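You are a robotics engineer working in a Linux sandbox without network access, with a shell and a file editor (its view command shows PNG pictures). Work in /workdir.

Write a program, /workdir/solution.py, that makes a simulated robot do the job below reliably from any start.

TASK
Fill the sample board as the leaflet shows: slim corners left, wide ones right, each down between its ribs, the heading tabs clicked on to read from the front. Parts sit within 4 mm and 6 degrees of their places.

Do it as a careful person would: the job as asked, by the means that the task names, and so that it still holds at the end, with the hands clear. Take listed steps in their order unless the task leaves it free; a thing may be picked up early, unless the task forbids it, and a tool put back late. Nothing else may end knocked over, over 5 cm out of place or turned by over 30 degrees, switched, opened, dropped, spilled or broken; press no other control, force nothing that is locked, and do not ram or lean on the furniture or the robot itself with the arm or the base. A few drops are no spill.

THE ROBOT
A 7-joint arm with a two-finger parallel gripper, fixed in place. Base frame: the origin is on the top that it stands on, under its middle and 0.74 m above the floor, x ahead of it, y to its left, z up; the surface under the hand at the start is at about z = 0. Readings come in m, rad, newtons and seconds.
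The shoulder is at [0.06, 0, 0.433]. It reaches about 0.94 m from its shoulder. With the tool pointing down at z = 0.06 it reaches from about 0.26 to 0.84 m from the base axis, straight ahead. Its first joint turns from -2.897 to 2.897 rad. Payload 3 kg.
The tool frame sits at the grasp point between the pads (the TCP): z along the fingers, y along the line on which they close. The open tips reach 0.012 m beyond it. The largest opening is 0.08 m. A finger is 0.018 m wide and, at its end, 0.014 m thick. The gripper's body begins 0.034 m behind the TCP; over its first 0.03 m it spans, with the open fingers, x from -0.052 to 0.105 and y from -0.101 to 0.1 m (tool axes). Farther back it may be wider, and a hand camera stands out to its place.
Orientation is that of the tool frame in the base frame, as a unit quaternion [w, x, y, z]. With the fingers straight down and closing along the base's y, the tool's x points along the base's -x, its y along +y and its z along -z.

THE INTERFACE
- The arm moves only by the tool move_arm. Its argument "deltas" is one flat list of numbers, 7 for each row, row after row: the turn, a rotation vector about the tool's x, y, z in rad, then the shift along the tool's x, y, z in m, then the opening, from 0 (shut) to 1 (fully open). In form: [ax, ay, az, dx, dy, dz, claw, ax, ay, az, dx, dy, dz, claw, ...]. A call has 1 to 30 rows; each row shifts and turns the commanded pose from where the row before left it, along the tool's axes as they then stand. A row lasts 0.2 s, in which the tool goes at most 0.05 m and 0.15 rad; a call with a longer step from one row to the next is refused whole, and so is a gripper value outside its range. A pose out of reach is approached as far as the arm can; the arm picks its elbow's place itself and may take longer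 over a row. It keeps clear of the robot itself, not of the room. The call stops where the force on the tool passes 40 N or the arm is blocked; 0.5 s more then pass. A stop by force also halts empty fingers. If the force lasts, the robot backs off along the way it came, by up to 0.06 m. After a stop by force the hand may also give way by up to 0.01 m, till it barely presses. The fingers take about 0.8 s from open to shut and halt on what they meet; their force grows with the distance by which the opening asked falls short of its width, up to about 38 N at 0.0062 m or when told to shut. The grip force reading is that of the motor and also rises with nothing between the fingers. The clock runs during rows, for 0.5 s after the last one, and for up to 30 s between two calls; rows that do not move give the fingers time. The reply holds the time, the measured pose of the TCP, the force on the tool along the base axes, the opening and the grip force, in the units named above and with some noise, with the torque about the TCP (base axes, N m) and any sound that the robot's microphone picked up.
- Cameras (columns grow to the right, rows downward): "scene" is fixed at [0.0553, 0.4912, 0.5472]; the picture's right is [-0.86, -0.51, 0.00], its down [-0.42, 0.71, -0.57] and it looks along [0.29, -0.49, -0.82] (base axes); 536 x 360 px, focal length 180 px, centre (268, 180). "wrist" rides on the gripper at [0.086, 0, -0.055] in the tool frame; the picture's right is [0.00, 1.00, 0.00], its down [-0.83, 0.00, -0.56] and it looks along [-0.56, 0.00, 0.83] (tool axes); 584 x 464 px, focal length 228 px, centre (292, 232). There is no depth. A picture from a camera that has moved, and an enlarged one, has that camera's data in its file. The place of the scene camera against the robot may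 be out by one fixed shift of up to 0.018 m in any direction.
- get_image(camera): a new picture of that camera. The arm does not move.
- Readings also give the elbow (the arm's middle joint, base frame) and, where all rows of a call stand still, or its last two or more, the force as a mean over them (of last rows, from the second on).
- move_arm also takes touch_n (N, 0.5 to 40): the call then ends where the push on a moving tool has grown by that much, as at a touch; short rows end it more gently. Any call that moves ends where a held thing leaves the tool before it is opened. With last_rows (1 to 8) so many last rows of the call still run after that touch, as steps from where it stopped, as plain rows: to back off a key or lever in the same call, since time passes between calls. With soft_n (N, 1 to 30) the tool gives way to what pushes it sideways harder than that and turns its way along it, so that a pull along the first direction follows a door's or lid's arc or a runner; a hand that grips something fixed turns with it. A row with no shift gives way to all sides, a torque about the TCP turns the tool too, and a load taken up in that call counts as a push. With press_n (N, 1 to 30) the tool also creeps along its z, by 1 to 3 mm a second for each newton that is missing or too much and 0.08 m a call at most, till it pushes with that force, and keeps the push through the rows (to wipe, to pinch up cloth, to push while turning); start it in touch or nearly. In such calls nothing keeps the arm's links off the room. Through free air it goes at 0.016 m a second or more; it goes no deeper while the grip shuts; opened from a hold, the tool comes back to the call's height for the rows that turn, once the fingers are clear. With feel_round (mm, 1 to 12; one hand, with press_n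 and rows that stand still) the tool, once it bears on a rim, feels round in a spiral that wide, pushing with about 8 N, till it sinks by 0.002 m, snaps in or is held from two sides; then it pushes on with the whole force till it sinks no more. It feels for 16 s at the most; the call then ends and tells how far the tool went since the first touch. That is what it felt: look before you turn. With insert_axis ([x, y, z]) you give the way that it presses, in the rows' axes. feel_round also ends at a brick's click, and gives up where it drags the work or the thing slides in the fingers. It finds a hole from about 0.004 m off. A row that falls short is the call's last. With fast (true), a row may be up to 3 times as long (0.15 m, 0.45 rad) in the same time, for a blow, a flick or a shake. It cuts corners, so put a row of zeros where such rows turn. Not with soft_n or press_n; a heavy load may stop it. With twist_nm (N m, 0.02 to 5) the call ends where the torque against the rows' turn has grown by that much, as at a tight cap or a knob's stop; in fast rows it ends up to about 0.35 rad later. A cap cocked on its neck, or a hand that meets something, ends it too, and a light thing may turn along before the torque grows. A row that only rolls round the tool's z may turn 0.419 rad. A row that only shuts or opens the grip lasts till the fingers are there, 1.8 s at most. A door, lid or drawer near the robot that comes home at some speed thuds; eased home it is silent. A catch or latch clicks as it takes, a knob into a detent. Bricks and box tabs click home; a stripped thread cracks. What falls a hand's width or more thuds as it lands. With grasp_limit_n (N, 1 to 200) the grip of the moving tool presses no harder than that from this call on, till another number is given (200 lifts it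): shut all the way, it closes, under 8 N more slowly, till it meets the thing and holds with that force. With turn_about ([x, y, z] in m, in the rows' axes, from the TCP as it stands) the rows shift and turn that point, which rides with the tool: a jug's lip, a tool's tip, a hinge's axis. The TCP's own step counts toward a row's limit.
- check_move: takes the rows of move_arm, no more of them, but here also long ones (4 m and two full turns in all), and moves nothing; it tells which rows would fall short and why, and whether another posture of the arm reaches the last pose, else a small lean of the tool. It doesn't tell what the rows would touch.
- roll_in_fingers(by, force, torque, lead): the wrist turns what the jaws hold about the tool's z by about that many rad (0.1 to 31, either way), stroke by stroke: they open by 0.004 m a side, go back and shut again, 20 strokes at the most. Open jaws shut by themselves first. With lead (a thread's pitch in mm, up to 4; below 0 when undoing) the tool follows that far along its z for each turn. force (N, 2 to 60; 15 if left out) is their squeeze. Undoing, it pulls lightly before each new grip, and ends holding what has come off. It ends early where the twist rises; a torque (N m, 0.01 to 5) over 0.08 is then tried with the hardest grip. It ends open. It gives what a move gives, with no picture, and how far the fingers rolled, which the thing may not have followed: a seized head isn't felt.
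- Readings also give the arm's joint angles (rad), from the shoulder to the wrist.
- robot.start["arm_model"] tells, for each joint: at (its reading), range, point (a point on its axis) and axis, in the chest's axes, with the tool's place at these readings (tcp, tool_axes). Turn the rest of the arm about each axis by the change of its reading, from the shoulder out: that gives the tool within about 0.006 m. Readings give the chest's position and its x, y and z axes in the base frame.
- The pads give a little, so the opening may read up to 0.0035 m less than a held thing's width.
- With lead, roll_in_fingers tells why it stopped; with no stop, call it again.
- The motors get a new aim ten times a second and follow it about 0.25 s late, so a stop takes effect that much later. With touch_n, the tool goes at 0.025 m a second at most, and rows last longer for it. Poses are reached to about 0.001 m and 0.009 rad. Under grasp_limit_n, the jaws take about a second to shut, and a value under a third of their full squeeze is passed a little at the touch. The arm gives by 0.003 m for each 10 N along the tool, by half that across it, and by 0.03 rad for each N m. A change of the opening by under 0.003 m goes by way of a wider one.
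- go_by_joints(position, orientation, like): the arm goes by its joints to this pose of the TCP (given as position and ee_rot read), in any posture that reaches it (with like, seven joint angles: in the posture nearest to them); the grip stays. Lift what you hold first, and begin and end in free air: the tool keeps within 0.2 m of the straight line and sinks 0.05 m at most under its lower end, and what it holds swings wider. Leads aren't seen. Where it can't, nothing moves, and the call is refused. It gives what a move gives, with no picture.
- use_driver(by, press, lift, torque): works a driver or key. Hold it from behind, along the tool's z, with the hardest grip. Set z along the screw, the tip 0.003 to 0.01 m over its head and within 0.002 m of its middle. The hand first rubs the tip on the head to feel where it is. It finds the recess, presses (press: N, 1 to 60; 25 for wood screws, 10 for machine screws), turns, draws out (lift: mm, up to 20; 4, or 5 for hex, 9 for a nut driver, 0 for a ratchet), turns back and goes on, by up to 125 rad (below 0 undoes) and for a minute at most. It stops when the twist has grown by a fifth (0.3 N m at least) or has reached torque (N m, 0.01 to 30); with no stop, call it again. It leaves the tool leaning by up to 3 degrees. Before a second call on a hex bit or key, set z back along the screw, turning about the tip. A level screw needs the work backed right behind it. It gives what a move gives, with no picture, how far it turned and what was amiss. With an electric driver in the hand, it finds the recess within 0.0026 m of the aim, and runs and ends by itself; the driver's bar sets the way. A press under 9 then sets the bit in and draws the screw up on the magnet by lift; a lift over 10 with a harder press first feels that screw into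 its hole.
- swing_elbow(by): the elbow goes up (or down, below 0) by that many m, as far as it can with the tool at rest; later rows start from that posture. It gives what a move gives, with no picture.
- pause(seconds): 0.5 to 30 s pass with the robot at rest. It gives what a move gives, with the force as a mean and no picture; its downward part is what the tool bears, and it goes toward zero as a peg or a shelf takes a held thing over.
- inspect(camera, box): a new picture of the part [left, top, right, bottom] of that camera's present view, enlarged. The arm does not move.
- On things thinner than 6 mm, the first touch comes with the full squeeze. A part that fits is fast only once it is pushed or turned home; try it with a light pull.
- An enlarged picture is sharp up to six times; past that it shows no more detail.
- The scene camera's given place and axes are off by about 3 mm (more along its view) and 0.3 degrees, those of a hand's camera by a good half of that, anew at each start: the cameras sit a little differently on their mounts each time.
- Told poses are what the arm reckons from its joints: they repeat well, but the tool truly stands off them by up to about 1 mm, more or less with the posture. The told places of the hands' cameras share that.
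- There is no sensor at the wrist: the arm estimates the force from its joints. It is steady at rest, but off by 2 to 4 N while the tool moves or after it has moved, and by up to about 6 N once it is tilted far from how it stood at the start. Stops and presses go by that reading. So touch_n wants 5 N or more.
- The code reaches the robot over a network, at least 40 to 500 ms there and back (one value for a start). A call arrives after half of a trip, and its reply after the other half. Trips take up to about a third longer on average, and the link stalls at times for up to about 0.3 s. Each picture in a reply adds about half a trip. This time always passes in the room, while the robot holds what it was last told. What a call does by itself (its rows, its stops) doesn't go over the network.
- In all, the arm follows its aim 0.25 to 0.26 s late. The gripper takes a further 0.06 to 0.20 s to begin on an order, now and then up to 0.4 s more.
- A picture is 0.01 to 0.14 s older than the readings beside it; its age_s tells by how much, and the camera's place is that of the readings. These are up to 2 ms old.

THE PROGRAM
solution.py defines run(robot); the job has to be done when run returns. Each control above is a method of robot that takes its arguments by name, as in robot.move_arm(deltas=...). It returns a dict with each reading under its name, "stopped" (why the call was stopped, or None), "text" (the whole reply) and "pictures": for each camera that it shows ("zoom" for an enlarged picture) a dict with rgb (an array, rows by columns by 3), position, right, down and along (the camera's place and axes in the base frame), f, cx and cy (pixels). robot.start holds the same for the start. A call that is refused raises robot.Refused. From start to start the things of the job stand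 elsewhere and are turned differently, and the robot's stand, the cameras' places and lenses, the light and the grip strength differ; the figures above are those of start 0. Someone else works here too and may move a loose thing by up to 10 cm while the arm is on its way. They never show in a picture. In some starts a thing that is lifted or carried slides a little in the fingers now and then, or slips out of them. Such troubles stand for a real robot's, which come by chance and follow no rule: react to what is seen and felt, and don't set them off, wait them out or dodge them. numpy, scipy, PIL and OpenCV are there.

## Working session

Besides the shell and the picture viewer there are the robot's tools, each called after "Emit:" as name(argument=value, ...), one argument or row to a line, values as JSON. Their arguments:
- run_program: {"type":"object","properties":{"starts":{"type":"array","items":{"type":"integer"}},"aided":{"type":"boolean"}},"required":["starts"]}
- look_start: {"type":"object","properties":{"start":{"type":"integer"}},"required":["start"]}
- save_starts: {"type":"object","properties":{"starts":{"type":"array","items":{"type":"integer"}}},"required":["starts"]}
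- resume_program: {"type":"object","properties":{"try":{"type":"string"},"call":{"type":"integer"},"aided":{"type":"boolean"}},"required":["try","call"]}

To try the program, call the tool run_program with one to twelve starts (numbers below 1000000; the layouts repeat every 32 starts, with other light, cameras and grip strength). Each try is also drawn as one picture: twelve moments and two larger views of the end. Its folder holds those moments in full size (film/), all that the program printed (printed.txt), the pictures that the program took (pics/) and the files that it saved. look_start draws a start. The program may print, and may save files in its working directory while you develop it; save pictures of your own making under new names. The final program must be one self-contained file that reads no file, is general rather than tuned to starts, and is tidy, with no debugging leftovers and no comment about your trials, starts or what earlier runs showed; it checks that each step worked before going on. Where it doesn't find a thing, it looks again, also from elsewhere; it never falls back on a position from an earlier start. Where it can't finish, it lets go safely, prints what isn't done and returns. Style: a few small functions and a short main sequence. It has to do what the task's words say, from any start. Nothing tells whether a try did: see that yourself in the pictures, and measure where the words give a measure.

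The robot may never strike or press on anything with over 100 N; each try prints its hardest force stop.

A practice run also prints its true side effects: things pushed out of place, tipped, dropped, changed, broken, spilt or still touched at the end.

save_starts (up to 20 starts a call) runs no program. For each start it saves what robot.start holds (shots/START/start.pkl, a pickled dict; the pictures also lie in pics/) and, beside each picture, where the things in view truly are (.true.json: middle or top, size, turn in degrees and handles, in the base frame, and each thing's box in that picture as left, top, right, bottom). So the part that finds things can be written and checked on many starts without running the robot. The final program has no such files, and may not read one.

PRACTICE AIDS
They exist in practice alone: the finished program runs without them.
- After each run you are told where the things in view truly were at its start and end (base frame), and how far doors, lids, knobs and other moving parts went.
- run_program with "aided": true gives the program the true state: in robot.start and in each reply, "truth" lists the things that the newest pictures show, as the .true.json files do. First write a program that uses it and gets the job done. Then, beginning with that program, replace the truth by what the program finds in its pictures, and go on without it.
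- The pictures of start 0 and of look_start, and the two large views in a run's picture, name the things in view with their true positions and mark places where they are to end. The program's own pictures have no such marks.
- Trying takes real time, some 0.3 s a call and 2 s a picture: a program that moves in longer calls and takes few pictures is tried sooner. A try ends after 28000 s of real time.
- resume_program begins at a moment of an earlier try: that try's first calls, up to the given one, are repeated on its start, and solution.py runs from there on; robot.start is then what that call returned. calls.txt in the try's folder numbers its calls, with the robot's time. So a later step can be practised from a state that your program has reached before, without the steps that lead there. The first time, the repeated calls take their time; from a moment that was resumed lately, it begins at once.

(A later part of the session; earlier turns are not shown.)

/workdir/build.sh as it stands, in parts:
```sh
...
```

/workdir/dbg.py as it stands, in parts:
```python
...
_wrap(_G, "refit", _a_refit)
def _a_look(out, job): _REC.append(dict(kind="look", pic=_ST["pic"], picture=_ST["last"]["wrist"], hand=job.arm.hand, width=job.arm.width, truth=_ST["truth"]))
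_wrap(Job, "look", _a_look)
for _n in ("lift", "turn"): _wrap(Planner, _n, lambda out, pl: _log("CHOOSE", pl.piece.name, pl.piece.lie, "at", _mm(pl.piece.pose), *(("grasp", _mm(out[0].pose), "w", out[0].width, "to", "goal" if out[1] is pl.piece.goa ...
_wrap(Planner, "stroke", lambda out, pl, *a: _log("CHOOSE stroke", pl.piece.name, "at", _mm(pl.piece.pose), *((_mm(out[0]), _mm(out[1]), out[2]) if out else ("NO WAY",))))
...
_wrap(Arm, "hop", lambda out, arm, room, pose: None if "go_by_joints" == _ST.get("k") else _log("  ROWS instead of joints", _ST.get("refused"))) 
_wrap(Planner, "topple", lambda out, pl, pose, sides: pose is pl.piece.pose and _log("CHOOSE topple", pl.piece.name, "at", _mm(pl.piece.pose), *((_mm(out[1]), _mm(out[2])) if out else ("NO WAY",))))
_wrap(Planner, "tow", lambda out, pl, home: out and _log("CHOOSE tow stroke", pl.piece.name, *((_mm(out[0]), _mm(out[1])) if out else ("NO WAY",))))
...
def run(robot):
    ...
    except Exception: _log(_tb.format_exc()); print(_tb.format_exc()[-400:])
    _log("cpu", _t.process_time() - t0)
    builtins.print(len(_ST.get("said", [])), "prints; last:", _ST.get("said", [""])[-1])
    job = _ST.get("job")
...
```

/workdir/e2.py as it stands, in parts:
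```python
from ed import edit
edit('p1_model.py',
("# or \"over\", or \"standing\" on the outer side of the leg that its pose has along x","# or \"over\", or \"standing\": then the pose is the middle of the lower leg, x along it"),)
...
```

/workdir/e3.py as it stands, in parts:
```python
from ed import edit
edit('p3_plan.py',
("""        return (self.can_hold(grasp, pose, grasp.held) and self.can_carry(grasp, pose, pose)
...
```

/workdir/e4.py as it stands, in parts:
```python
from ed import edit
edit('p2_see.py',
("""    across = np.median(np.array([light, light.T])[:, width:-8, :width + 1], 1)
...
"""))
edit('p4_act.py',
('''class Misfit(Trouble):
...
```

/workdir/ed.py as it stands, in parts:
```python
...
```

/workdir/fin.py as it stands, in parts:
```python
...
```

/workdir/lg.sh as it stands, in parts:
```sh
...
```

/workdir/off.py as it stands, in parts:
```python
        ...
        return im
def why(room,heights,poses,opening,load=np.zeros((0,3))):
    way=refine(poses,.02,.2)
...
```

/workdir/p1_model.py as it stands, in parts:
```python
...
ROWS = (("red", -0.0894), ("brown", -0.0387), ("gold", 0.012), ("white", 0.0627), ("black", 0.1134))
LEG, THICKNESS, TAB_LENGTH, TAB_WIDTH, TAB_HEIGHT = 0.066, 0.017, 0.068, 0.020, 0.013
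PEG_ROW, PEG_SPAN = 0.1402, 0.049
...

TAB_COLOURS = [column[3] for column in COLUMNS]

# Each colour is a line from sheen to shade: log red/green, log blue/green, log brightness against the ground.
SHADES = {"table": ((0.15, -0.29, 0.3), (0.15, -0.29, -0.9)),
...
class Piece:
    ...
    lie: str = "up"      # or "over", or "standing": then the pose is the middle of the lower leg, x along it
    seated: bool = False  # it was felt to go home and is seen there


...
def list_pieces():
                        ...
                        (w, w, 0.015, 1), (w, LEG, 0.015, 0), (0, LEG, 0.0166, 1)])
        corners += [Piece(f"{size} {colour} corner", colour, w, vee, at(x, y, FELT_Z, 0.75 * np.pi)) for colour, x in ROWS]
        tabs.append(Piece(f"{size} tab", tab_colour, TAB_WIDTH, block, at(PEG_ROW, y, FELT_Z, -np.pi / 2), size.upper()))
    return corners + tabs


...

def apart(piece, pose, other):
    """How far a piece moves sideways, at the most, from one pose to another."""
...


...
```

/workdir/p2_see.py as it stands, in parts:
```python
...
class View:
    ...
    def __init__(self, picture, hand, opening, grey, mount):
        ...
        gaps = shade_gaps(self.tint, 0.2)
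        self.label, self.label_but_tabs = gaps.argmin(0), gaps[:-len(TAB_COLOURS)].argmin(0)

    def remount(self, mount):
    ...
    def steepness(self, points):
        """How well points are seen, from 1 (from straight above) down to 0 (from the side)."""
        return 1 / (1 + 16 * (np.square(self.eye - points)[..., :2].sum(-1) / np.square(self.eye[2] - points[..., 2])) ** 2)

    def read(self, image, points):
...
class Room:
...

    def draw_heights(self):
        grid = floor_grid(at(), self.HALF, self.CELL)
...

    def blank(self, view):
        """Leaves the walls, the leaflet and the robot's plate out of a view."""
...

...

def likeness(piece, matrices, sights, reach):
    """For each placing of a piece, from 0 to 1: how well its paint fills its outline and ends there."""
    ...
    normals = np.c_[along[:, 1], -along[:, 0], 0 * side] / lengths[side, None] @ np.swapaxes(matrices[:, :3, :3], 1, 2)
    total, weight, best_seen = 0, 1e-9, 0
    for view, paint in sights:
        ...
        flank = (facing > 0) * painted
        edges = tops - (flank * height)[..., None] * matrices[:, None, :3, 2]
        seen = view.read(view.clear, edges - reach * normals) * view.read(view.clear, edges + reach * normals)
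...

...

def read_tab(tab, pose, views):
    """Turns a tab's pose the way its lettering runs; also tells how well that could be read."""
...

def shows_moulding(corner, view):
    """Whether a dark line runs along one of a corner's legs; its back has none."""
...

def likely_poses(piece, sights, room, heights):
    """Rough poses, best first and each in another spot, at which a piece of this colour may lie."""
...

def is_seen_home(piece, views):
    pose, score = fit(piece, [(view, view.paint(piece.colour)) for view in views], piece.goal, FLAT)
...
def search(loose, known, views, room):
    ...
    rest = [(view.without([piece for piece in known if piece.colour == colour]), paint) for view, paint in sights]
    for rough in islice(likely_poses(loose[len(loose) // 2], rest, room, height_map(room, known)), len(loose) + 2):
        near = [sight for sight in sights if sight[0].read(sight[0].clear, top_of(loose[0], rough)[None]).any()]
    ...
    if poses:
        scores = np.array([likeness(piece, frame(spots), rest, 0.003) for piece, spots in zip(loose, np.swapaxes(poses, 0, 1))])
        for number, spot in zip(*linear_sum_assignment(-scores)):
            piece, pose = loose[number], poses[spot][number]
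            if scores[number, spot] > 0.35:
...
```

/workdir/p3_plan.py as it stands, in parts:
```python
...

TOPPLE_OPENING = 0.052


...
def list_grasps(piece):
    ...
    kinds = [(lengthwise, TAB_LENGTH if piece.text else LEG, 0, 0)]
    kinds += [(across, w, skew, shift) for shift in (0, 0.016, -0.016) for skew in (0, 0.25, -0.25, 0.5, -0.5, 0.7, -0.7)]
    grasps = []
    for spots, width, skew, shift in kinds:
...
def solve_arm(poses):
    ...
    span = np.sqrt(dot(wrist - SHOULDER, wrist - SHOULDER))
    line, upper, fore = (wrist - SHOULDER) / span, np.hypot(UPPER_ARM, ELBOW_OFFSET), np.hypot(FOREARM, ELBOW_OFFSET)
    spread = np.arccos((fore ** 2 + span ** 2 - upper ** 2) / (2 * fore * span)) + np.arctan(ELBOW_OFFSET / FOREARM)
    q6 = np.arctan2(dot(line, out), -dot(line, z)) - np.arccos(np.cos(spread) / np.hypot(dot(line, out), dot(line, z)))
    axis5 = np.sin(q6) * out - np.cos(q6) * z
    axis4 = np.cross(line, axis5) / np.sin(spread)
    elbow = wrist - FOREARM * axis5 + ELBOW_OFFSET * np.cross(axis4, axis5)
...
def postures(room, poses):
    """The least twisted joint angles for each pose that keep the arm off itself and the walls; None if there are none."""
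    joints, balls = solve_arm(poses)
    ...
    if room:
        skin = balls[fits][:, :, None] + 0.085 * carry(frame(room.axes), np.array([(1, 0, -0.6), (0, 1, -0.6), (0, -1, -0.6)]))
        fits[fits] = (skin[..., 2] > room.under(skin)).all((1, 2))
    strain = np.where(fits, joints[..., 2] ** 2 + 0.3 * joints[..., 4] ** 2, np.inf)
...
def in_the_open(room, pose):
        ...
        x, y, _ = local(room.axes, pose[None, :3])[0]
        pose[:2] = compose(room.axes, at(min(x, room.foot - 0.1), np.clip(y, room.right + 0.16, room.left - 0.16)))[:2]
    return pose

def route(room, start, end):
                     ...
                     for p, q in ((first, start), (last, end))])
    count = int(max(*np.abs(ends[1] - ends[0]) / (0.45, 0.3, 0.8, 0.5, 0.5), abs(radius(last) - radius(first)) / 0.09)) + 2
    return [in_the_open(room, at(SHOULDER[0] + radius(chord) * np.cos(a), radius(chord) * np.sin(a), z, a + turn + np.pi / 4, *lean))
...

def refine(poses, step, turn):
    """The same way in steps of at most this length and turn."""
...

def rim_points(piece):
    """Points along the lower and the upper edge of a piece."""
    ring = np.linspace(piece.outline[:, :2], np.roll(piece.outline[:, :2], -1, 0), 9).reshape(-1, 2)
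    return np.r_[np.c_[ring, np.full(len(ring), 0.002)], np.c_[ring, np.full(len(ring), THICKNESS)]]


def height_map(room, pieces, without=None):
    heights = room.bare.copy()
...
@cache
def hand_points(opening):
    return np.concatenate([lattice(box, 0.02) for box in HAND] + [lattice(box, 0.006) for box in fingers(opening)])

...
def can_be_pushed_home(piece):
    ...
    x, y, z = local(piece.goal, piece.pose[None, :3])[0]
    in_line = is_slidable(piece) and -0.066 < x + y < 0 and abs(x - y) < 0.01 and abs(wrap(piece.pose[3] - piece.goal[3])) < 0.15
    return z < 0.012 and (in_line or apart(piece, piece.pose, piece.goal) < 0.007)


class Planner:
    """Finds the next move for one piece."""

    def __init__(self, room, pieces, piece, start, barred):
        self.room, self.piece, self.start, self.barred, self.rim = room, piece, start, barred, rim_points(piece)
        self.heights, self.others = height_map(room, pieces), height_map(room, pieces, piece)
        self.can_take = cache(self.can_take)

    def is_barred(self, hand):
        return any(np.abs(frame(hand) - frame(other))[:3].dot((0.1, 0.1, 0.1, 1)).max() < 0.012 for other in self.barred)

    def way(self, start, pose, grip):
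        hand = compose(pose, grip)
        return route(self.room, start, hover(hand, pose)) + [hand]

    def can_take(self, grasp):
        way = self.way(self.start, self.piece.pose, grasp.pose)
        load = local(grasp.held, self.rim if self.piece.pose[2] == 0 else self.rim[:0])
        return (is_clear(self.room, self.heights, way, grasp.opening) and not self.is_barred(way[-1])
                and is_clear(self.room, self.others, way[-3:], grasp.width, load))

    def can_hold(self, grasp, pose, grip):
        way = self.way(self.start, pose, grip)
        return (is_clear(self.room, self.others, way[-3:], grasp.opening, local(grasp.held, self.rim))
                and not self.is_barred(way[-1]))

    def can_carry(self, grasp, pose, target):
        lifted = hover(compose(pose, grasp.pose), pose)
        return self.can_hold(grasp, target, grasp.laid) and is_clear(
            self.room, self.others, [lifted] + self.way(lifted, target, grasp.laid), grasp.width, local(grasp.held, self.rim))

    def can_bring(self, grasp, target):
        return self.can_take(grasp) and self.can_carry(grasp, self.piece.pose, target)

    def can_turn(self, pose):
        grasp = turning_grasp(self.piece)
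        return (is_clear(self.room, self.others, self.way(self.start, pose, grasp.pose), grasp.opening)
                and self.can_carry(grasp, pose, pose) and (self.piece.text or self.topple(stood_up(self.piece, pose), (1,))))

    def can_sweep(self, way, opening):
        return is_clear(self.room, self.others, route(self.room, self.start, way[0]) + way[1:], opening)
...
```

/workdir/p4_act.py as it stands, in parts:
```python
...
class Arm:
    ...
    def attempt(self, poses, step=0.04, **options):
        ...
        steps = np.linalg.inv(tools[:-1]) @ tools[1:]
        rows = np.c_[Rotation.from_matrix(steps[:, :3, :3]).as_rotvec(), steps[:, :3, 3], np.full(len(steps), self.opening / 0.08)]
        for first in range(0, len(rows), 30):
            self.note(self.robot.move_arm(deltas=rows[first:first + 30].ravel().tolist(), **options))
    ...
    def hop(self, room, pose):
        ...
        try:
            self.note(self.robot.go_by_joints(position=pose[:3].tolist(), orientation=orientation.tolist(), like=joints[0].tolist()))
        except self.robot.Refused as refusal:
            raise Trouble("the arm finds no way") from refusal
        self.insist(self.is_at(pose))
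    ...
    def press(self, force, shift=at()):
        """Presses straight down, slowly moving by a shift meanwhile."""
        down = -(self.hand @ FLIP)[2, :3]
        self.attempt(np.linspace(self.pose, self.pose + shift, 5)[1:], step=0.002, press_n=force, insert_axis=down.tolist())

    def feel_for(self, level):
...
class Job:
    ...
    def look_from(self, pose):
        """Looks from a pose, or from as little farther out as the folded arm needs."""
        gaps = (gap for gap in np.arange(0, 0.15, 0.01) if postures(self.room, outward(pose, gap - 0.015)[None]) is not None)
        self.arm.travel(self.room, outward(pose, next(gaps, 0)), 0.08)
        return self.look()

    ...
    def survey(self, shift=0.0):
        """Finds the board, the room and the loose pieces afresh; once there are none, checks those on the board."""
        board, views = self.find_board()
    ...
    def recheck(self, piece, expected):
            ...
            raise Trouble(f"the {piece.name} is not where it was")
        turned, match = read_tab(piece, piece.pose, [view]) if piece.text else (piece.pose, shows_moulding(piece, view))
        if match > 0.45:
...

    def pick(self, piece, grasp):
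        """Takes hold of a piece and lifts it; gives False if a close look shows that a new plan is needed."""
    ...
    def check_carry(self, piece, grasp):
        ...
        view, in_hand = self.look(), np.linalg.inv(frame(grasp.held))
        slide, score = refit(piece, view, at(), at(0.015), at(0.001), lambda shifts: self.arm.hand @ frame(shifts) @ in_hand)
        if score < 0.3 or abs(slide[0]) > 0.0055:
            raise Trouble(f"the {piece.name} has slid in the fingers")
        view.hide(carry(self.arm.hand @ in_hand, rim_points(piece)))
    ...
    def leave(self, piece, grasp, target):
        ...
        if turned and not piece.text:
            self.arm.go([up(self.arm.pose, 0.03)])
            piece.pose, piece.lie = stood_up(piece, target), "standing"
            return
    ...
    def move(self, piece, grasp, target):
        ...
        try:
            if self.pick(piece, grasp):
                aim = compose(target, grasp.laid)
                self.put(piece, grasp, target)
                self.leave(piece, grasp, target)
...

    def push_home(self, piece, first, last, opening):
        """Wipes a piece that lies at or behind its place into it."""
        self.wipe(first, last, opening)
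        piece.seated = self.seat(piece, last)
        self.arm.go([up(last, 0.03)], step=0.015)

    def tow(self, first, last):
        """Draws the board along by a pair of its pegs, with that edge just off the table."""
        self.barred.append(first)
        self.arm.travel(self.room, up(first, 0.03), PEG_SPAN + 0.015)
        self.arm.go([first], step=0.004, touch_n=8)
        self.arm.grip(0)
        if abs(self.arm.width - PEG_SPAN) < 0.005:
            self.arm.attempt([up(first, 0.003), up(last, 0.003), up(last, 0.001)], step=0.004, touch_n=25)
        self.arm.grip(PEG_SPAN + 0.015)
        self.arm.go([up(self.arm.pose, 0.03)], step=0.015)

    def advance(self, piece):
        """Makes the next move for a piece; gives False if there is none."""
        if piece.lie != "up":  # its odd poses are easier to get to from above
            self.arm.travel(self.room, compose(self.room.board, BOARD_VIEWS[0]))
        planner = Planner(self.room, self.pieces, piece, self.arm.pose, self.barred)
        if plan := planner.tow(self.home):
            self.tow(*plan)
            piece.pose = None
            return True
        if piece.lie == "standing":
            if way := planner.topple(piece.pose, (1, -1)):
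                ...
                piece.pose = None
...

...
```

```bash
cd /workdir && for f in p1_model p2_see p3_plan p4_act; do cp $f.py old/${f}_g.py; done; rm -rf runs/00* runs/01[0-6]*/pics; python - <<'E'
from ed import edit
edit('p1_model.py',
('''    seated: bool = False  # it was felt to go home and is seen there
''','''    pushes: int = 0      # since it was last lifted
    seated: bool = False
'''),
('''        corners += [Piece(f"{size} {colour} corner", colour, w, vee, at(x, y, FELT_Z, 0.75 * np.pi)) for colour, x in ROWS]
        tabs.append(Piece(f"{size} tab", tab_colour, TAB_WIDTH, block, at(PEG_ROW, y, FELT_Z, -np.pi / 2), size.upper()))
''','''        for colour, x in ROWS:
            corners.append(Piece(f"{size} {colour} corner", colour, w, vee, at(x, y, FELT_Z, 0.75 * np.pi)))
        pegs = at(PEG_ROW, y, FELT_Z, -np.pi / 2)
        tabs.append(Piece(f"{size} tab", tab_colour, TAB_WIDTH, block, pegs, size.upper()))
'''),
('''def apart(piece''','''def rim_points(piece):
    """Points along the lower and the upper edge of a piece."""
    ring = np.linspace(piece.outline[:, :2], np.roll(piece.outline[:, :2], -1, 0), 9).reshape(-1, 2)
    return np.r_[np.c_[ring, np.full(len(ring), 0.002)], np.c_[ring, np.full(len(ring), THICKNESS)]]


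def apart(piece'''),
("TAB_COLOURS = [column[3] for column in COLUMNS]\n\n",""),
("LEG, THICKNESS, TAB_LENGTH","TAB_COLOURS = [column[3] for column in COLUMNS]\nLEG, THICKNESS, TAB_LENGTH"))

edit('p2_see.py',
("        self.label, self.label_but_tabs = gaps.argmin(0), gaps[:-len(TAB_COLOURS)].argmin(0)\n",
 "        self.label, self.label_but_tabs = np.uint8(gaps.argmin(0)), np.uint8(gaps[:-len(TAB_COLOURS)].argmin(0))\n"),
('''        return 1 / (1 + 16 * (np.square(self.eye - points)[..., :2].sum(-1) / np.square(self.eye[2] - points[..., 2])) ** 2)
''','''        squares = np.square(self.eye - points)
        return 1 / (1 + 16 * (squares[..., :2].sum(-1) / squares[..., 2]) ** 2)
'''),
(("    def draw_heights(self):","    def blank(self"),
'''    def coordinates(self, pose):
        """The x and the y of each cell of the map in the frame of a level pose."""
        line = np.linspace(-self.HALF, self.HALF, round(2 * self.HALF / self.CELL) + 1, dtype=np.float32)
        x, y, cos, sin = np.float32([*pose[:2], np.cos(pose[3]), np.sin(pose[3])])
        u, v = line[:, None] - x, line - y
        return cos * u + sin * v, cos * v - sin * u

    def draw_heights(self):
        (x, y), gap = self.coordinates(self.axes), 0.007
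        heights = np.clip((x + gap - float(self.foot)) / LEAFLET_DEPTH * LEAFLET_HEIGHT, 0, LEAFLET_HEIGHT + gap)
        heights *= (y > self.sides[0] - gap) & (y < self.sides[1] + gap)
        heights[(x > self.back - gap) | (y < self.right + gap) | (y > self.left - gap)] = 2
        (x, y), half = self.coordinates(self.board), FELT_HALF + RIM + 0.005
        heights[(np.abs(x) < half[0]) & (np.abs(y) < half[1])] = FELT_Z
        return heights

    def heights_with(self, pieces, without=None):
        """The map with the known pieces drawn into it."""
        heights = self.bare.copy()
        for piece in sorted((p for p in pieces if p.pose is not None and p is not without), key=lambda p: p.pose[2]):
            corners = top_of(piece, piece.pose)
            cells, top = self.cells(corners)[:, ::-1].copy(), corners[:, 2].max() + 0.002
            cv2.fillPoly(heights, [cells], top)
            cv2.polylines(heights, [cells], True, top, 4)
        return heights

'''),
(("def likeness(piece","    total, weight, best_seen"),
'''def sample_outline(piece):
    """Points along the upper edge of a piece, the outward normals there, and whether the flank below is painted."""
    start = piece.outline[:, :2]
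    sides = np.roll(start, -1, 0) - start
    lengths = np.linalg.norm(sides, axis=1)
    counts = np.int32(np.ceil(lengths / 0.009))
    side = np.repeat(np.arange(len(counts)), counts)
    share = np.concatenate([(np.arange(count) + 0.5) / count for count in counts])
    points = np.c_[start[side] + share[:, None] * sides[side], piece.outline[side, 2]]
    return points, np.c_[sides[side, 1], -sides[side, 0], 0 * side] / lengths[side, None], piece.outline[side, 3]


def likeness(piece, matrices, sights, reach):
    """For each placing of a piece, from 0 to 1: how well its paint fills its outline and ends there."""
    points, normals, painted = sample_outline(piece)
    tops, normals = carry(matrices, points), normals @ np.swapaxes(matrices[:, :3, :3], 1, 2)
'''),
("(flank * height)[..., None]","(flank * points[:, 2])[..., None]"),
(("def read_tab(tab","def shows_moulding"),
'''def draw_word(text):
    """A tab's lettering, in pixels of 0.5 mm."""
    word = cv2.putText(np.zeros((120, 800), np.uint8), text, (20, 100), cv2.FONT_HERSHEY_SIMPLEX, 3, 255, 12)
    x, y, w, h = cv2.boundingRect(word)
    size = [round(length / 0.0005) for length in LETTERING[text]]
    word = cv2.resize(np.float32(word[y:y + h, x:x + w]), size, interpolation=cv2.INTER_AREA)
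    return cv2.GaussianBlur(word, (0, 0), 1.2)


def read_tab(tab, pose, views):
    """Turns a tab's pose the way its lettering runs; also tells how well that could be read."""
    face = floor_grid(compose(pose, at(z=TAB_HEIGHT, yaw=-np.pi / 2)), 0.03, 0.0005)[41:-41]
    word, match = draw_word(tab.text), np.zeros(2)
    for view in views:
        patch = view.read(view.tint, face)[..., 2]
        match += view.read(view.clear, face).mean() * np.array([cv2.matchTemplate(
            np.float32(turned), word, cv2.TM_CCOEFF_NORMED).max() for turned in (patch, patch[::-1, ::-1])])
    return compose(pose, at(yaw=np.pi * match.argmax())), match.max()


'''),
(("def likely_poses(piece","def is_seen_home"),
'''def shows_face(piece, view):
    """Whether a piece lies face up. The pose of a tab that does is turned the way it reads."""
    if not piece.text:
        return shows_moulding(piece, view)
    turned, match = read_tab(piece, piece.pose, [view])
    if match > 0.45:
        piece.pose = turned
    return match > 0.45


def likely_poses(piece, sights, room, heights):
    """Rough poses, best first and each in another spot, at which a piece of this colour may lie."""
    grid = floor_grid(room.board, 0.7, 0.005)
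    grid[..., 2] = room.under(grid, heights)
    votes = sum(view.steepness(grid) * view.read((paint - 0.4) * view.clear, grid + (0, 0, 0.015))
                for view, paint in sights)
    seeds = grid[(votes > 0.01) & (room.under(grid) < 0.02)]
    poses = np.array([at(*seed, yaw) for seed in seeds for yaw in np.arange(0, 2 * np.pi, 0.2)]).reshape(-1, 6)
    if len(poses):
        middle = piece.outline[::len(piece.outline) // 2, :3].mean(0) * (1, 1, 0)
        poses[:, :3] = carry(frame(poses), -middle[None])[:, 0]
        batches = np.array_split(poses, len(poses) // 2000 + 1)
        scores = np.concatenate([likeness(piece, frame(batch), sights, 0.007) for batch in batches])
        while scores.max() > 0.15:
            best = poses[scores.argmax()]
            scores[np.linalg.norm(poses[:, :2] - best[:2], axis=1) < 0.03] = 0
            yield best


'''),
("height_map(room, known)","room.heights_with(known)"),
("height_map(room, pieces, piece)","room.heights_with(pieces, piece)"),
('''        scores = np.array([likeness(piece, frame(spots), rest, 0.003) for piece, spots in zip(loose, np.swapaxes(poses, 0, 1))])
''','''        scores = np.array([likeness(piece, frame(spots), rest, 0.003)
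                           for piece, spots in zip(loose, np.swapaxes(poses, 0, 1))])
'''))

edit('p3_plan.py',
(("def rim_points(piece):","@cache\ndef hand_points"),""),
('''    kinds += [(across, w, skew, shift) for shift in (0, 0.016, -0.016) for skew in (0, 0.25, -0.25, 0.5, -0.5, 0.7, -0.7)]
''','''    skews = (0, 0.25, -0.25, 0.5, -0.5, 0.7, -0.7)
    kinds += [(across, w, skew, shift) for shift in (0, 0.016, -0.016) for skew in skews]
'''),
('''    spread = np.arccos((fore ** 2 + span ** 2 - upper ** 2) / (2 * fore * span)) + np.arctan(ELBOW_OFFSET / FOREARM)
    q6 = np.arctan2(dot(line, out), -dot(line, z)) - np.arccos(np.cos(spread) / np.hypot(dot(line, out), dot(line, z)))
''','''    spread = np.arccos((fore ** 2 + span ** 2 - upper ** 2) / (2 * fore * span)) + np.arctan(ELBOW_OFFSET / FOREARM)
    sideways, downward = dot(line, out), -dot(line, z)
    q6 = np.arctan2(sideways, downward) - np.arccos(np.cos(spread) / np.hypot(sideways, downward))
'''),
('''    line, upper, fore = (wrist - SHOULDER) / span, np.hypot(UPPER_ARM, ELBOW_OFFSET), np.hypot(FOREARM, ELBOW_OFFSET)
''','''    line, (upper, fore) = (wrist - SHOULDER) / span, np.hypot((UPPER_ARM, FOREARM), ELBOW_OFFSET)
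'''),
('''    """The least twisted joint angles for each pose that keep the arm off itself and the walls; None if there are none."""''',
 '''    """The least twisted joint angles for each pose that keep the arm off itself and the walls, or None."""'''),
('''        skin = balls[fits][:, :, None] + 0.085 * carry(frame(room.axes), np.array([(1, 0, -0.6), (0, 1, -0.6), (0, -1, -0.6)]))
''','''        to_walls = carry(frame(room.axes), np.array([(1, 0, -0.6), (0, 1, -0.6), (0, -1, -0.6)]))
        skin = balls[fits][:, :, None] + 0.085 * to_walls
'''),
('''        pose[:2] = compose(room.axes, at(min(x, room.foot - 0.1), np.clip(y, room.right + 0.16, room.left - 0.16)))[:2]
''','''        x, y = min(x, room.foot - 0.1), np.clip(y, room.right + 0.16, room.left - 0.16)
        pose[:2] = compose(room.axes, at(x, y))[:2]
'''),
(("    count = int(max(*np.abs(ends[1]","def refine"),
'''    count = int(max(*np.ptp(ends, 0) / (0.45, 0.3, 0.8, 0.5, 0.5), abs(radius(last) - radius(first)) / 0.09)) + 2
    radii = map(radius, np.linspace(first, last, count))
    swing = [at(SHOULDER[0] + r * np.cos(a), r * np.sin(a), z, a + turn + np.pi / 4, *lean)
             for r, (a, z, turn, *lean) in zip(radii, np.linspace(*ends, count))]
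    return [in_the_open(room, pose) for pose in swing] + [end]


'''),
('''    in_line = is_slidable(piece) and -0.066 < x + y < 0 and abs(x - y) < 0.01 and abs(wrap(piece.pose[3] - piece.goal[3])) < 0.15
    return z < 0.012 and (in_line or apart(piece, piece.pose, piece.goal) < 0.007)
''','''    in_line = -0.066 < x + y < 0 and abs(x - y) < 0.01 and abs(wrap(piece.pose[3] - piece.goal[3])) < 0.15
    return z < 0.012 and (in_line and is_slidable(piece) or apart(piece, piece.pose, piece.goal) < 0.007)
'''),
(("class Planner:",None),
'''class Planner:
    """Finds the next move for one piece. Each kind of move gives None where it is not needed or not possible."""

    def __init__(self, room, pieces, piece, start, barred):
        self.room, self.piece, self.start, self.barred, self.rim = room, piece, start, barred, rim_points(piece)
        self.heights, self.others, self.takeable = room.heights_with(pieces), room.heights_with(pieces, piece), {}

    def is_barred(self, hand):
        return any((np.abs(frame(hand) - frame(other)) @ (0.1, 0.1, 0.1, 1)).max() < 0.012 for other in self.barred)

    def way(self, start, pose, grip):
        hand = compose(pose, grip)
        return route(self.room, start, hover(hand, pose)) + [hand]

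    def can_take(self, grasp):
        if grasp not in self.takeable:
            way = self.way(self.start, self.piece.pose, grasp.pose)
            load = local(grasp.held, self.rim if self.piece.pose[2] == 0 else self.rim[:0])
            self.takeable[grasp] = (is_clear(self.room, self.heights, way, grasp.opening)
                                    and is_clear(self.room, self.others, way[-3:], grasp.width, load)
                                    and not self.is_barred(way[-1]))
        return self.takeable[grasp]

    def can_hold(self, grasp, pose, grip):
        way = self.way(self.start, pose, grip)
        return (is_clear(self.room, self.others, way[-3:], grasp.opening, local(grasp.held, self.rim))
                and not self.is_barred(way[-1]))

    def can_carry(self, grasp, pose, target):
        lifted = hover(compose(pose, grasp.pose), pose)
        way = [lifted] + self.way(lifted, target, grasp.laid)
        return (self.can_hold(grasp, target, grasp.laid)
                and is_clear(self.room, self.others, way, grasp.width, local(grasp.held, self.rim)))

    def can_bring(self, grasp, target):
        return self.can_take(grasp) and self.can_carry(grasp, self.piece.pose, target)

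    def can_sweep(self, way, opening):
        return is_clear(self.room, self.others, route(self.room, self.start, way[0]) + way[1:], opening)

    def can_turn(self, pose):
        grasp = turning_grasp(self.piece)
        return (is_clear(self.room, self.others, self.way(self.start, pose, grasp.pose), grasp.opening)
                and self.can_carry(grasp, pose, pose)
                and (self.piece.text or self.tipping_way(stood_up(self.piece, pose), (1,))))

    def free_spots(self, turns):
        """Poses on the bare table with room all round the piece, in easy reach, the nearest first."""
        places = lattice(((0.1, 0.6), (-0.6, 0.6)), 0.025)
        gaps = np.linalg.norm(places - self.piece.pose[:2], axis=1)
        needed = (self.rim[:, None] + lattice(((-0.012, 0.012), (-0.012, 0.012), (0, 0)), 0.012)).reshape(-1, 3)
        for place, turn in product(places[np.argsort(gaps)][np.sort(gaps) > 0.04], turns):
            spot = at(*place, 0, self.piece.goal[3] + turn)
            if 0.28 < radius(spot) < 0.52 and is_free(self.room, self.others, carry(frame(spot), needed)):
                yield spot

    def endings(self, backs=(0.012, 0.02, 0.027, 0.034, 0.041)):
        """The grasps with which the piece can be laid in its place, and then those for the rib behind it."""
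        piece = self.piece
        targets = [piece.goal] + [behind(piece, back) for back in backs if is_slidable(piece)]
        return ((grasp, target) for target in targets for grasp in list_grasps(piece)
                if grasp.lengthwise and self.can_hold(grasp, target, grasp.laid))

    def stage(self, suits, turns=(0,)):
        """A grasp and a spot on the table that suits the move after it."""
        grasps = list(islice(filter(self.can_take, list_grasps(self.piece)), 4))
        spots = filter(suits, self.free_spots(turns)) if grasps else ()
        return next(((grasp, spot) for spot in spots for grasp in grasps if self.can_bring(grasp, spot)), None)

    def stroke(self, target, sides):
        """Where a fingertip on the piece's top begins and ends to wipe it to a target; side 0 is with shut fingers."""
        piece = self.piece
        spots = [(x, 0, TAB_HEIGHT) for x in (0, 0.024, -0.024)] if piece.text else [(0.01, 0.01, THICKNESS)]
        turns = sorted(np.arange(-np.pi, np.pi, np.pi / 24), key=abs)
        for side, spot, pitch, turn in product(sides, spots, (0.3, 0.55, 0, 0.45, 0.8), turns):
            edge, opening = at(-0.009 * np.sign(pitch), 0.052 * side, 0.012), 0.08 * abs(side)
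            tip = compose(at(*spot, turn - piece.slot[3], pitch), edge)
            first, last = compose(piece.pose * (1, 1, 1, 1, 0, 0), tip), compose(target, tip)
            if (is_clear(self.room, self.others, [last, first], opening) and not self.is_barred(first)
                    and self.can_sweep([up(first, 0.03)], opening)):
                return first, last, opening
        return None

    def tipping_way(self, pose, sides):
        """The way of the fingers, one at each end of a corner that stands at this pose, that tips it over."""
        for side, yaw, pitch in product(sides, (-np.pi / 2, np.pi / 2), (0, 0.3)):
            first, last = (compose(pose, at(0, side * y, 0.052, yaw, pitch)) for y in (-0.04, 0.03))
            way = [up(first, 0.04), first, last, up(last, 0.04)]
            if self.can_sweep(way, TOPPLE_OPENING):
                return way
        return None

    def tow(self, home):
        """Where to take the board by its middle pegs and where to leave it, if it was moved and that hinders."""
        shift = at(*(home - self.room.board)[:2])
        if np.linalg.norm(shift) < 0.012 or any(self.endings(())):
            return None
        end = home + 0.006 * shift / np.linalg.norm(shift)  # the board lags behind the hand
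        for pitch, yaw in product((0, 0.3, 0.55), (0, np.pi)):
            grip = at(PEG_ROW, 0, FELT_Z + 0.002 + tip_drop(pitch), yaw, pitch)
            first, last = compose(self.room.board, grip), compose(end, grip)
            if self.can_sweep([up(first, 0.03), first, last, up(last, 0.03)], TOW_OPENING) and not self.is_barred(first):
                return first, last
        return None

    def topple(self):
        """The way that tips a standing corner over."""
        return self.tipping_way(self.piece.pose, (1, -1)) if self.piece.lie == "standing" else None

    def turn(self):
        """The grasp that turns an upset piece where it lies, else a move to a spot where that can be done."""
        if self.piece.lie != "over":
            return None
        grasp = turning_grasp(self.piece)
        if self.can_take(grasp) and self.can_turn(self.piece.pose):
            return grasp, self.piece.pose
        return self.stage(self.can_turn, np.arange(0, 2 * np.pi, np.pi / 4))

    def push(self):
        """The stroke that brings a piece home from close by."""
        return self.stroke(self.piece.goal, (0,)) if self.piece.pushes < 2 and can_be_pushed_home(self.piece) else None

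    def lift(self):
        """A grasp and a target: the piece's place, else the rib behind it, else a spot to take it from anew."""
        if self.piece.lie != "up":
            return None
        on_table = self.piece.pose[2] == 0  # only there is its height sure
        for grasp, target in self.endings() if on_table else ():
            if self.can_bring(grasp, target):
                return grasp, target
        seconds = [grasp for grasp, _ in islice(self.endings(), 3)]
        if not seconds:
            return None if on_table else self.stage(lambda spot: True)
        return self.stage(lambda spot: any(self.can_hold(grasp, spot, grasp.held) for grasp in seconds))

    def drag(self):
        """A stroke that draws a piece on the table towards the open, if it could be put in its place from there."""
        pose = self.piece.pose
        if pose[2] == 0 and self.piece.lie != "standing" and any(self.endings()):
            x, y = (in_the_open(self.room, pose) - pose)[:2]
            for heading in np.arctan2(y, x) + np.array([0, 0.4, -0.4, 0.8, -0.8]):
                target = pose + 0.08 * at(np.cos(heading), np.sin(heading))
                if is_free(self.room, self.others, carry(frame(np.linspace(pose, target, 9)), self.rim)):
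                    return self.stroke(target, (0, 1, -1))
        return None
'''),
("TOPPLE_OPENING = 0.052\n","TOPPLE_OPENING, TOW_OPENING = 0.052, PEG_SPAN + 0.015\n"))

edit('p4_act.py',
('''        rows = np.c_[Rotation.from_matrix(steps[:, :3, :3]).as_rotvec(), steps[:, :3, 3], np.full(len(steps), self.opening / 0.08)]
''','''        turns, claws = Rotation.from_matrix(steps[:, :3, :3]).as_rotvec(), np.full(len(steps), self.opening / 0.08)
        rows = np.c_[turns, steps[:, :3, 3], claws]
'''),
('''            self.note(self.robot.go_by_joints(position=pose[:3].tolist(), orientation=orientation.tolist(), like=joints[0].tolist()))
''','''            self.note(self.robot.go_by_joints(position=pose[:3].tolist(), orientation=orientation.tolist(),
                                              like=joints[0].tolist()))
'''),
('''        down = -(self.hand @ FLIP)[2, :3]
        self.attempt(np.linspace(self.pose, self.pose + shift, 5)[1:], step=0.002, press_n=force, insert_axis=down.tolist())
''','''        way, down = np.linspace(self.pose, self.pose + shift, 5)[1:], -(self.hand @ FLIP)[2, :3]
        self.attempt(way, step=0.002, press_n=force, insert_axis=down.tolist())

    def rise(self, height=0.03):
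        self.go([up(self.pose, height)], step=0.015)
'''),
('''        gaps = (gap for gap in np.arange(0, 0.15, 0.01) if postures(self.room, outward(pose, gap - 0.015)[None]) is not None)
''','''        gaps = (gap for gap in np.arange(0, 0.15, 0.01)
                if postures(self.room, outward(pose, gap - 0.015)[None]) is not None)
'''),
('''        """Finds the board, the room and the loose pieces afresh; once there are none, checks those on the board."""''',
 '''        """Finds the board, the room and the loose pieces; checks the others once all are in or the board has moved."""'''),
(("        turned, match = read_tab(piece","    def pick(self"),
'''        if not shows_face(piece, view) and piece.pose[2] == 0:
            piece.lie = "over"

'''),
('''        slide, score = refit(piece, view, at(), at(0.015), at(0.001), lambda shifts: self.arm.hand @ frame(shifts) @ in_hand)
''','''        slide, score = refit(piece, view, at(), at(0.015), at(0.001),
                             lambda shifts: self.arm.hand @ frame(shifts) @ in_hand)
'''),
("            self.arm.go([up(self.arm.pose, 0.03)])\n            piece.pose, piece.lie = stood_up","            self.arm.rise()\n            piece.pose, piece.lie = stood_up"),
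("            if self.pick(piece, grasp):\n                aim = compose(target, grasp.laid)\n","            if self.pick(piece, grasp):\n                aim, piece.pushes = compose(target, grasp.laid), 0\n"),
(("    def push_home(self","    def let_go(self):"),
'''    def push_home(self, piece, first, last, opening):
        """Wipes a piece that lies at or behind its place into it."""
        piece.pushes += 1
        self.wipe(first, last, opening)
        piece.seated = self.seat(piece, last)
        piece.pose = piece.goal if piece.seated else None
        self.arm.go([up(last, 0.03)], step=0.015)

    def drag(self, piece, *stroke):
        """Wipes a piece out of a spot where it can't be taken."""
        self.wipe(*stroke)
        self.arm.rise()
        piece.pose = None

    def topple(self, piece, *way):
        """Tips a standing corner over."""
        self.arm.travel(self.room, way[0], TOPPLE_OPENING)
        self.arm.go(way[1:], touch_n=12)
        piece.pose = None

    def tow(self, piece, first, last):
        """Draws the board along by a pair of its pegs, with that edge just off the table."""
        self.barred.append(first)
        self.arm.travel(self.room, up(first, 0.03), TOW_OPENING)
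        self.arm.go([first], step=0.004, touch_n=8)
        self.arm.grip(0)
        if abs(self.arm.width - PEG_SPAN) < 0.005:
            self.arm.attempt([up(first, 0.003), up(last, 0.003), up(last, 0.001)], step=0.004, touch_n=25)
        self.arm.grip(TOW_OPENING)
        self.arm.rise()
        piece.pose = None

    def advance(self, piece):
        """Makes the next move for a piece; gives False if there is none."""
        if piece.lie != "up":  # its odd poses are easier to get to from above
            self.arm.travel(self.room, compose(self.room.board, BOARD_VIEWS[0]))
        planner = Planner(self.room, self.pieces, piece, self.arm.pose, self.barred)
        for find, make in ((lambda: planner.tow(self.home), self.tow), (planner.topple, self.topple),
                           (planner.turn, self.move), (planner.push, self.push_home),
                           (planner.lift, self.move), (planner.drag, self.drag)):
            if plan := find():
                make(piece, *plan)
                return True
        return False

'''))
edit('dbg.py',
('for _n in ("lift", "turn"): _wrap(Planner, _n, lambda out, pl: _log(','for _n in ("lift", "turn"): _wrap(Planner, _n, lambda out, pl, _n=_n: (_n == "turn") == (pl.piece.lie == "over") and _log('),
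('_wrap(Planner, "topple", lambda','_wrap(Planner, "tipping_way", lambda'),
('    _log("cpu", _t.process_time() - t0)\n','    import resource; _log("cpu", _t.process_time() - t0, "MB", resource.getrusage(0).ru_maxrss >> 10)\n'),
('picture=_ST["last"]["wrist"]','picture=dict(_ST["last"]["wrist"], rgb=np.uint8(_ST["last"]["wrist"]["rgb"]))'))
edit('off.py',("def why(","def height_map(room,pieces,without=None): return room.heights_with(pieces,without)\ndef why("))
E
./build.sh; awk 'length>120{print FILENAME": "FNR": "length}' p?_*.py; python -m pyflakes solution.py 2>&1 | head; python t37.py;  (timeout 500 python t7.py 21 22 10 > /tmp/a.txt 2>&1 &  timeout 500 python t7.py 17 2 7 > /tmp/b.txt 2>&1; wait; cat /tmp/a.txt /tmp/b.txt | cut -c1-150)
```

```text
1329 solution.py
p3_plan.py: 293: 121
python3.13: No module named pyflakes
rec peak MB 0 now 0 maxrss 172 0.6s
views peak MB 73 now 46 maxrss 252 2.4s
cal peak MB 51 now 46 maxrss 252 0.8s
room peak MB 117 now 58 maxrss 303 0.3s
blank peak MB 81 now 58 maxrss 303 0.2s
find peak MB 108 now 59 maxrss 303 24.4s
plan peak MB 99 now 70 maxrss 303 21.0s
START 22 (288 284 0 -5° 0° 0°) []
    wide red corner (150 500 0 130° 0° 0°) grasp (33 8 21 -90° 32° 0°) -> behind 12 0.1s
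      slide (185 185 51 -5° 32° 0°)
    wide brown corner (586 662 0 107° 0° 0°) grasp (0 33 21 -180° 40° 0°) -> behind 20 0.5s
      slide (240 180 50 -5° 17° 0°)
    DRAG medium tab (662 586 0 -13° 0° 0°) ('(613 602 27 -103° 17° 0°)', '(533 602 27 -103° 17° 0°)', 0.08) 2.5s
START 10 (272 279 0 4° 0° 0°) []
    wide red corner (125 500 0 139° 0° 0°) grasp (33 1 21 -90° 32° 0°) -> behind 34 0.2s
      slide (210 165 51 4° 32° 0°)
    DRAG medium tab (616 557 0 -107° 0° 0°) ('(572 584 25 58° 0° 0°)', '(492 584 25 58° 0° 0°)', 0.08) 1.2s
START 2 (364 285 0 -3° 0° 0°) []
    DRAG medium tab (674 564 0 -92° 0° 0°) ('(629 611 28 -114° 26° 0°)', '(549 611 28 -114° 26° 0°)', 0.08) 2.1s
START 7 (344 332 0 -1° 0° 0°) []
    DRAG medium black corner (215 89 0 128° 0° 0°) ('(199 91 32 -7° 32° 0°)', '(279 101 32 -7° 32° 0°)', 0.0) 1.6s
    wide red corner (541 586 0 136° 0° 0°) grasp (9 33 20 -180° 17° 0°) -> behind 12 0.3s
      slide (246 226 50 -1° 17° 0°)
    DRAG medium tab (611 630 0 -67° 0° 0°) ('(561 614 27 -67° 17° 0°)', '(481 614 27 -67° 17° 0°)', 0.08) 4.7s
```

```bash
cd /workdir && python - <<'E'
from ed import edit
edit('p3_plan.py',('''            if self.can_sweep([up(first, 0.03), first, last, up(last, 0.03)], TOW_OPENING) and not self.is_barred(first):
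''','''            way = [up(first, 0.03), first, last, up(last, 0.03)]
            if self.can_sweep(way, TOW_OPENING) and not self.is_barred(first):
'''))
E
./build.sh; for s in 22 29 1 3 25 15 16 2; do echo "== $s"; ./lg.sh 28 $s 150 | grep -vE "touch_n|CAL|cpu"; done; python fin.py 28 22 29 1 3
```

```text
1330 solution.py
== 22
[279] PRINT Trying again: the wide red corner is not where it was.
[328] CHOOSE stroke wide red corner at (197.2 181.3 18.3 128.6°) (181.8 183.0 50.2 -6.4° 32° 0°) (173.4 185.9 45.9 -5.4° 32° 0°) 0.0
[341]   move_arm 8 {'press_n': 8} [177.6, 184.1, 51.0] w0.0 F [3.0, 2.0, -0.0] q4 2.78 side -71 t534 stopped in row 7: the force on the tool passed it
[375] PRINT Trying again: the fingers missed the wide brown corner.
[470] CHOOSE stroke wide brown corner at (247.2 176.9 19.0 123.8°) (228.4 180.6 50.1 -11.2° 17° 0°) (220.2 181.9 45.1 -5.4° 17° 0°) 0.0
[574] CHOOSE medium tab up at (663.5 585.3 0.0 -14.2°) NO WAY
[574] CHOOSE stroke medium tab at (663.5 585.3 0.0 -14.2°) (614.4 603.0 27.1 -104.2° 17° 0°) (534.4 603.0 27.1 -104.2° 17° 0°) 0.08
[774] PRINT The board is filled.
== 29
[63] CHOOSE stroke slim red corner at (255.4 230.5 19.0 130.2°) (236.3 232.0 50.1 -4.8° 17° -0°) (218.7 230.5 45.1 1.0° 17° 0°) 0.0
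[187] CHOOSE stroke medium red corner at (260.2 123.2 19.0 135.7°) (241.0 123.0 50.1 0.7° 17° 0°) (220.5 122.6 45.1 1.0° 17° 0°) 0.0
[350] CHOOSE stroke wide red corner at (250.7 16.1 19.0 136.0°) (235.4 16.5 50.9 -29.0° 32° -0°) (226.1 15.3 45.9 -29.0° 32° -0°) 0.0
[462] PRINT Trying again: the slim tab is not where it was.
[512] CHOOSE slim tab up at (675.1 -304.4 0.0 -74.3°) NO WAY
[512] CHOOSE stroke slim tab at (675.1 -304.4 0.0 -74.3°) (648.5 -259.7 25.0 30.7°) (573.9 -230.8 25.0 30.7°) 0.08
[744] PRINT The board is filled.
== 1
[295] CHOOSE stroke wide red corner at (237.8 127.9 19.0 136.4°) (222.3 127.6 50.9 1.4° 32° 0°) (189.3 125.2 45.9 0.8° 32° 0°) 0.0
[306]   move_arm 20 {'press_n': 8} [214.7, 127.8, 51.1] w0.1 F [2.0, 0.0, 3.0] q4 2.83 side -62 t397 stopped in row 8: the force on the tool passed it
[358]   move_arm 3  [217.7, 493.6, 63.8] w0.0 F [1.0, -0.0, -3.0] q4 1.82 side -27 t463 stopped in row 3: the held thing left the tool 
[358] PRINT Trying again: stopped in row 3: the held thing left the tool.
[522] CHOOSE medium tab up at (665.4 530.9 0.0 -55.7°) NO WAY
[522] CHOOSE stroke medium tab at (665.4 530.9 0.0 -55.7°) (614.3 540.5 25.0 -100.7°) (534.3 540.6 25.0 -100.7°) 0.08
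[708] PRINT The board is filled.
== 3
[83]   move_arm 4 {'press_n': 10} [371.4, -55.4, 31.8] w65.4 F [2.0, -0.0, 4.0] q4 2.77 side -0 t123 stopped in row 4: the force on the tool passed it
[192]   go_by_joints 0  [659.0, 30.2, 60.5] w0.0 F [1.0, -2.0, 1.0] q4 1.93 side 1 t255 the held thing left the tool stopped: the held thing left the 
[192] PRINT Trying again: the held thing left the tool.
[396]   go_by_joints 0  [187.9, -449.5, 59.5] w0.0 F [2.0, -2.0, -2.0] q4 2.39 side -4 t531 the held thing left the tool stopped: the held thing left 
[396] PRINT Trying again: the held thing left the tool.
[611] CHOOSE stroke medium white corner at (388.2 -212.2 18.0 85.4°) (375.8 -197.6 49.1 -49.6° 17° 0°) (375.5 -196.0 45.1 -49.4° 17° -0°) 0.0
[666] PRINT The board is filled.
== 25
[260] CHOOSE stroke wide red corner at (288.2 29.6 19.0 131.7°) (270.3 27.1 50.1 41.7° 17° -0°) (243.3 27.6 45.1 41.7° 17° -0°) 0.0
[272]   move_arm 16 {'press_n': 8} [248.7, 27.5, 50.4] w0.0 F [-0.0, 1.0, 0.0] q4 2.88 side 61 t412 stopped in row 15: the force on the tool passed it
[318] PRINT Trying again: the wide gold corner is not where it was.
== 15
[287] CHOOSE stroke wide red corner at (277.2 131.2 19.0 134.6°) (258.0 131.4 50.1 -0.4° 17° -0°) (247.5 131.1 45.1 -1.6° 17° 0°) 0.0
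== 16
[204] PRINT Trying again: the medium white corner is not where it was.
[295] PRINT Trying again: the medium black corner is not where it was.
[385] CHOOSE stroke wide red corner at (277.2 137.6 19.0 135.2°) (258.1 137.6 50.1 0.2° 17° 0°) (247.8 137.6 45.1 -0.4° 17° -0°) 0.0
== 2
[60] PRINT Trying again: the slim red corner has slid in the fingers.
```

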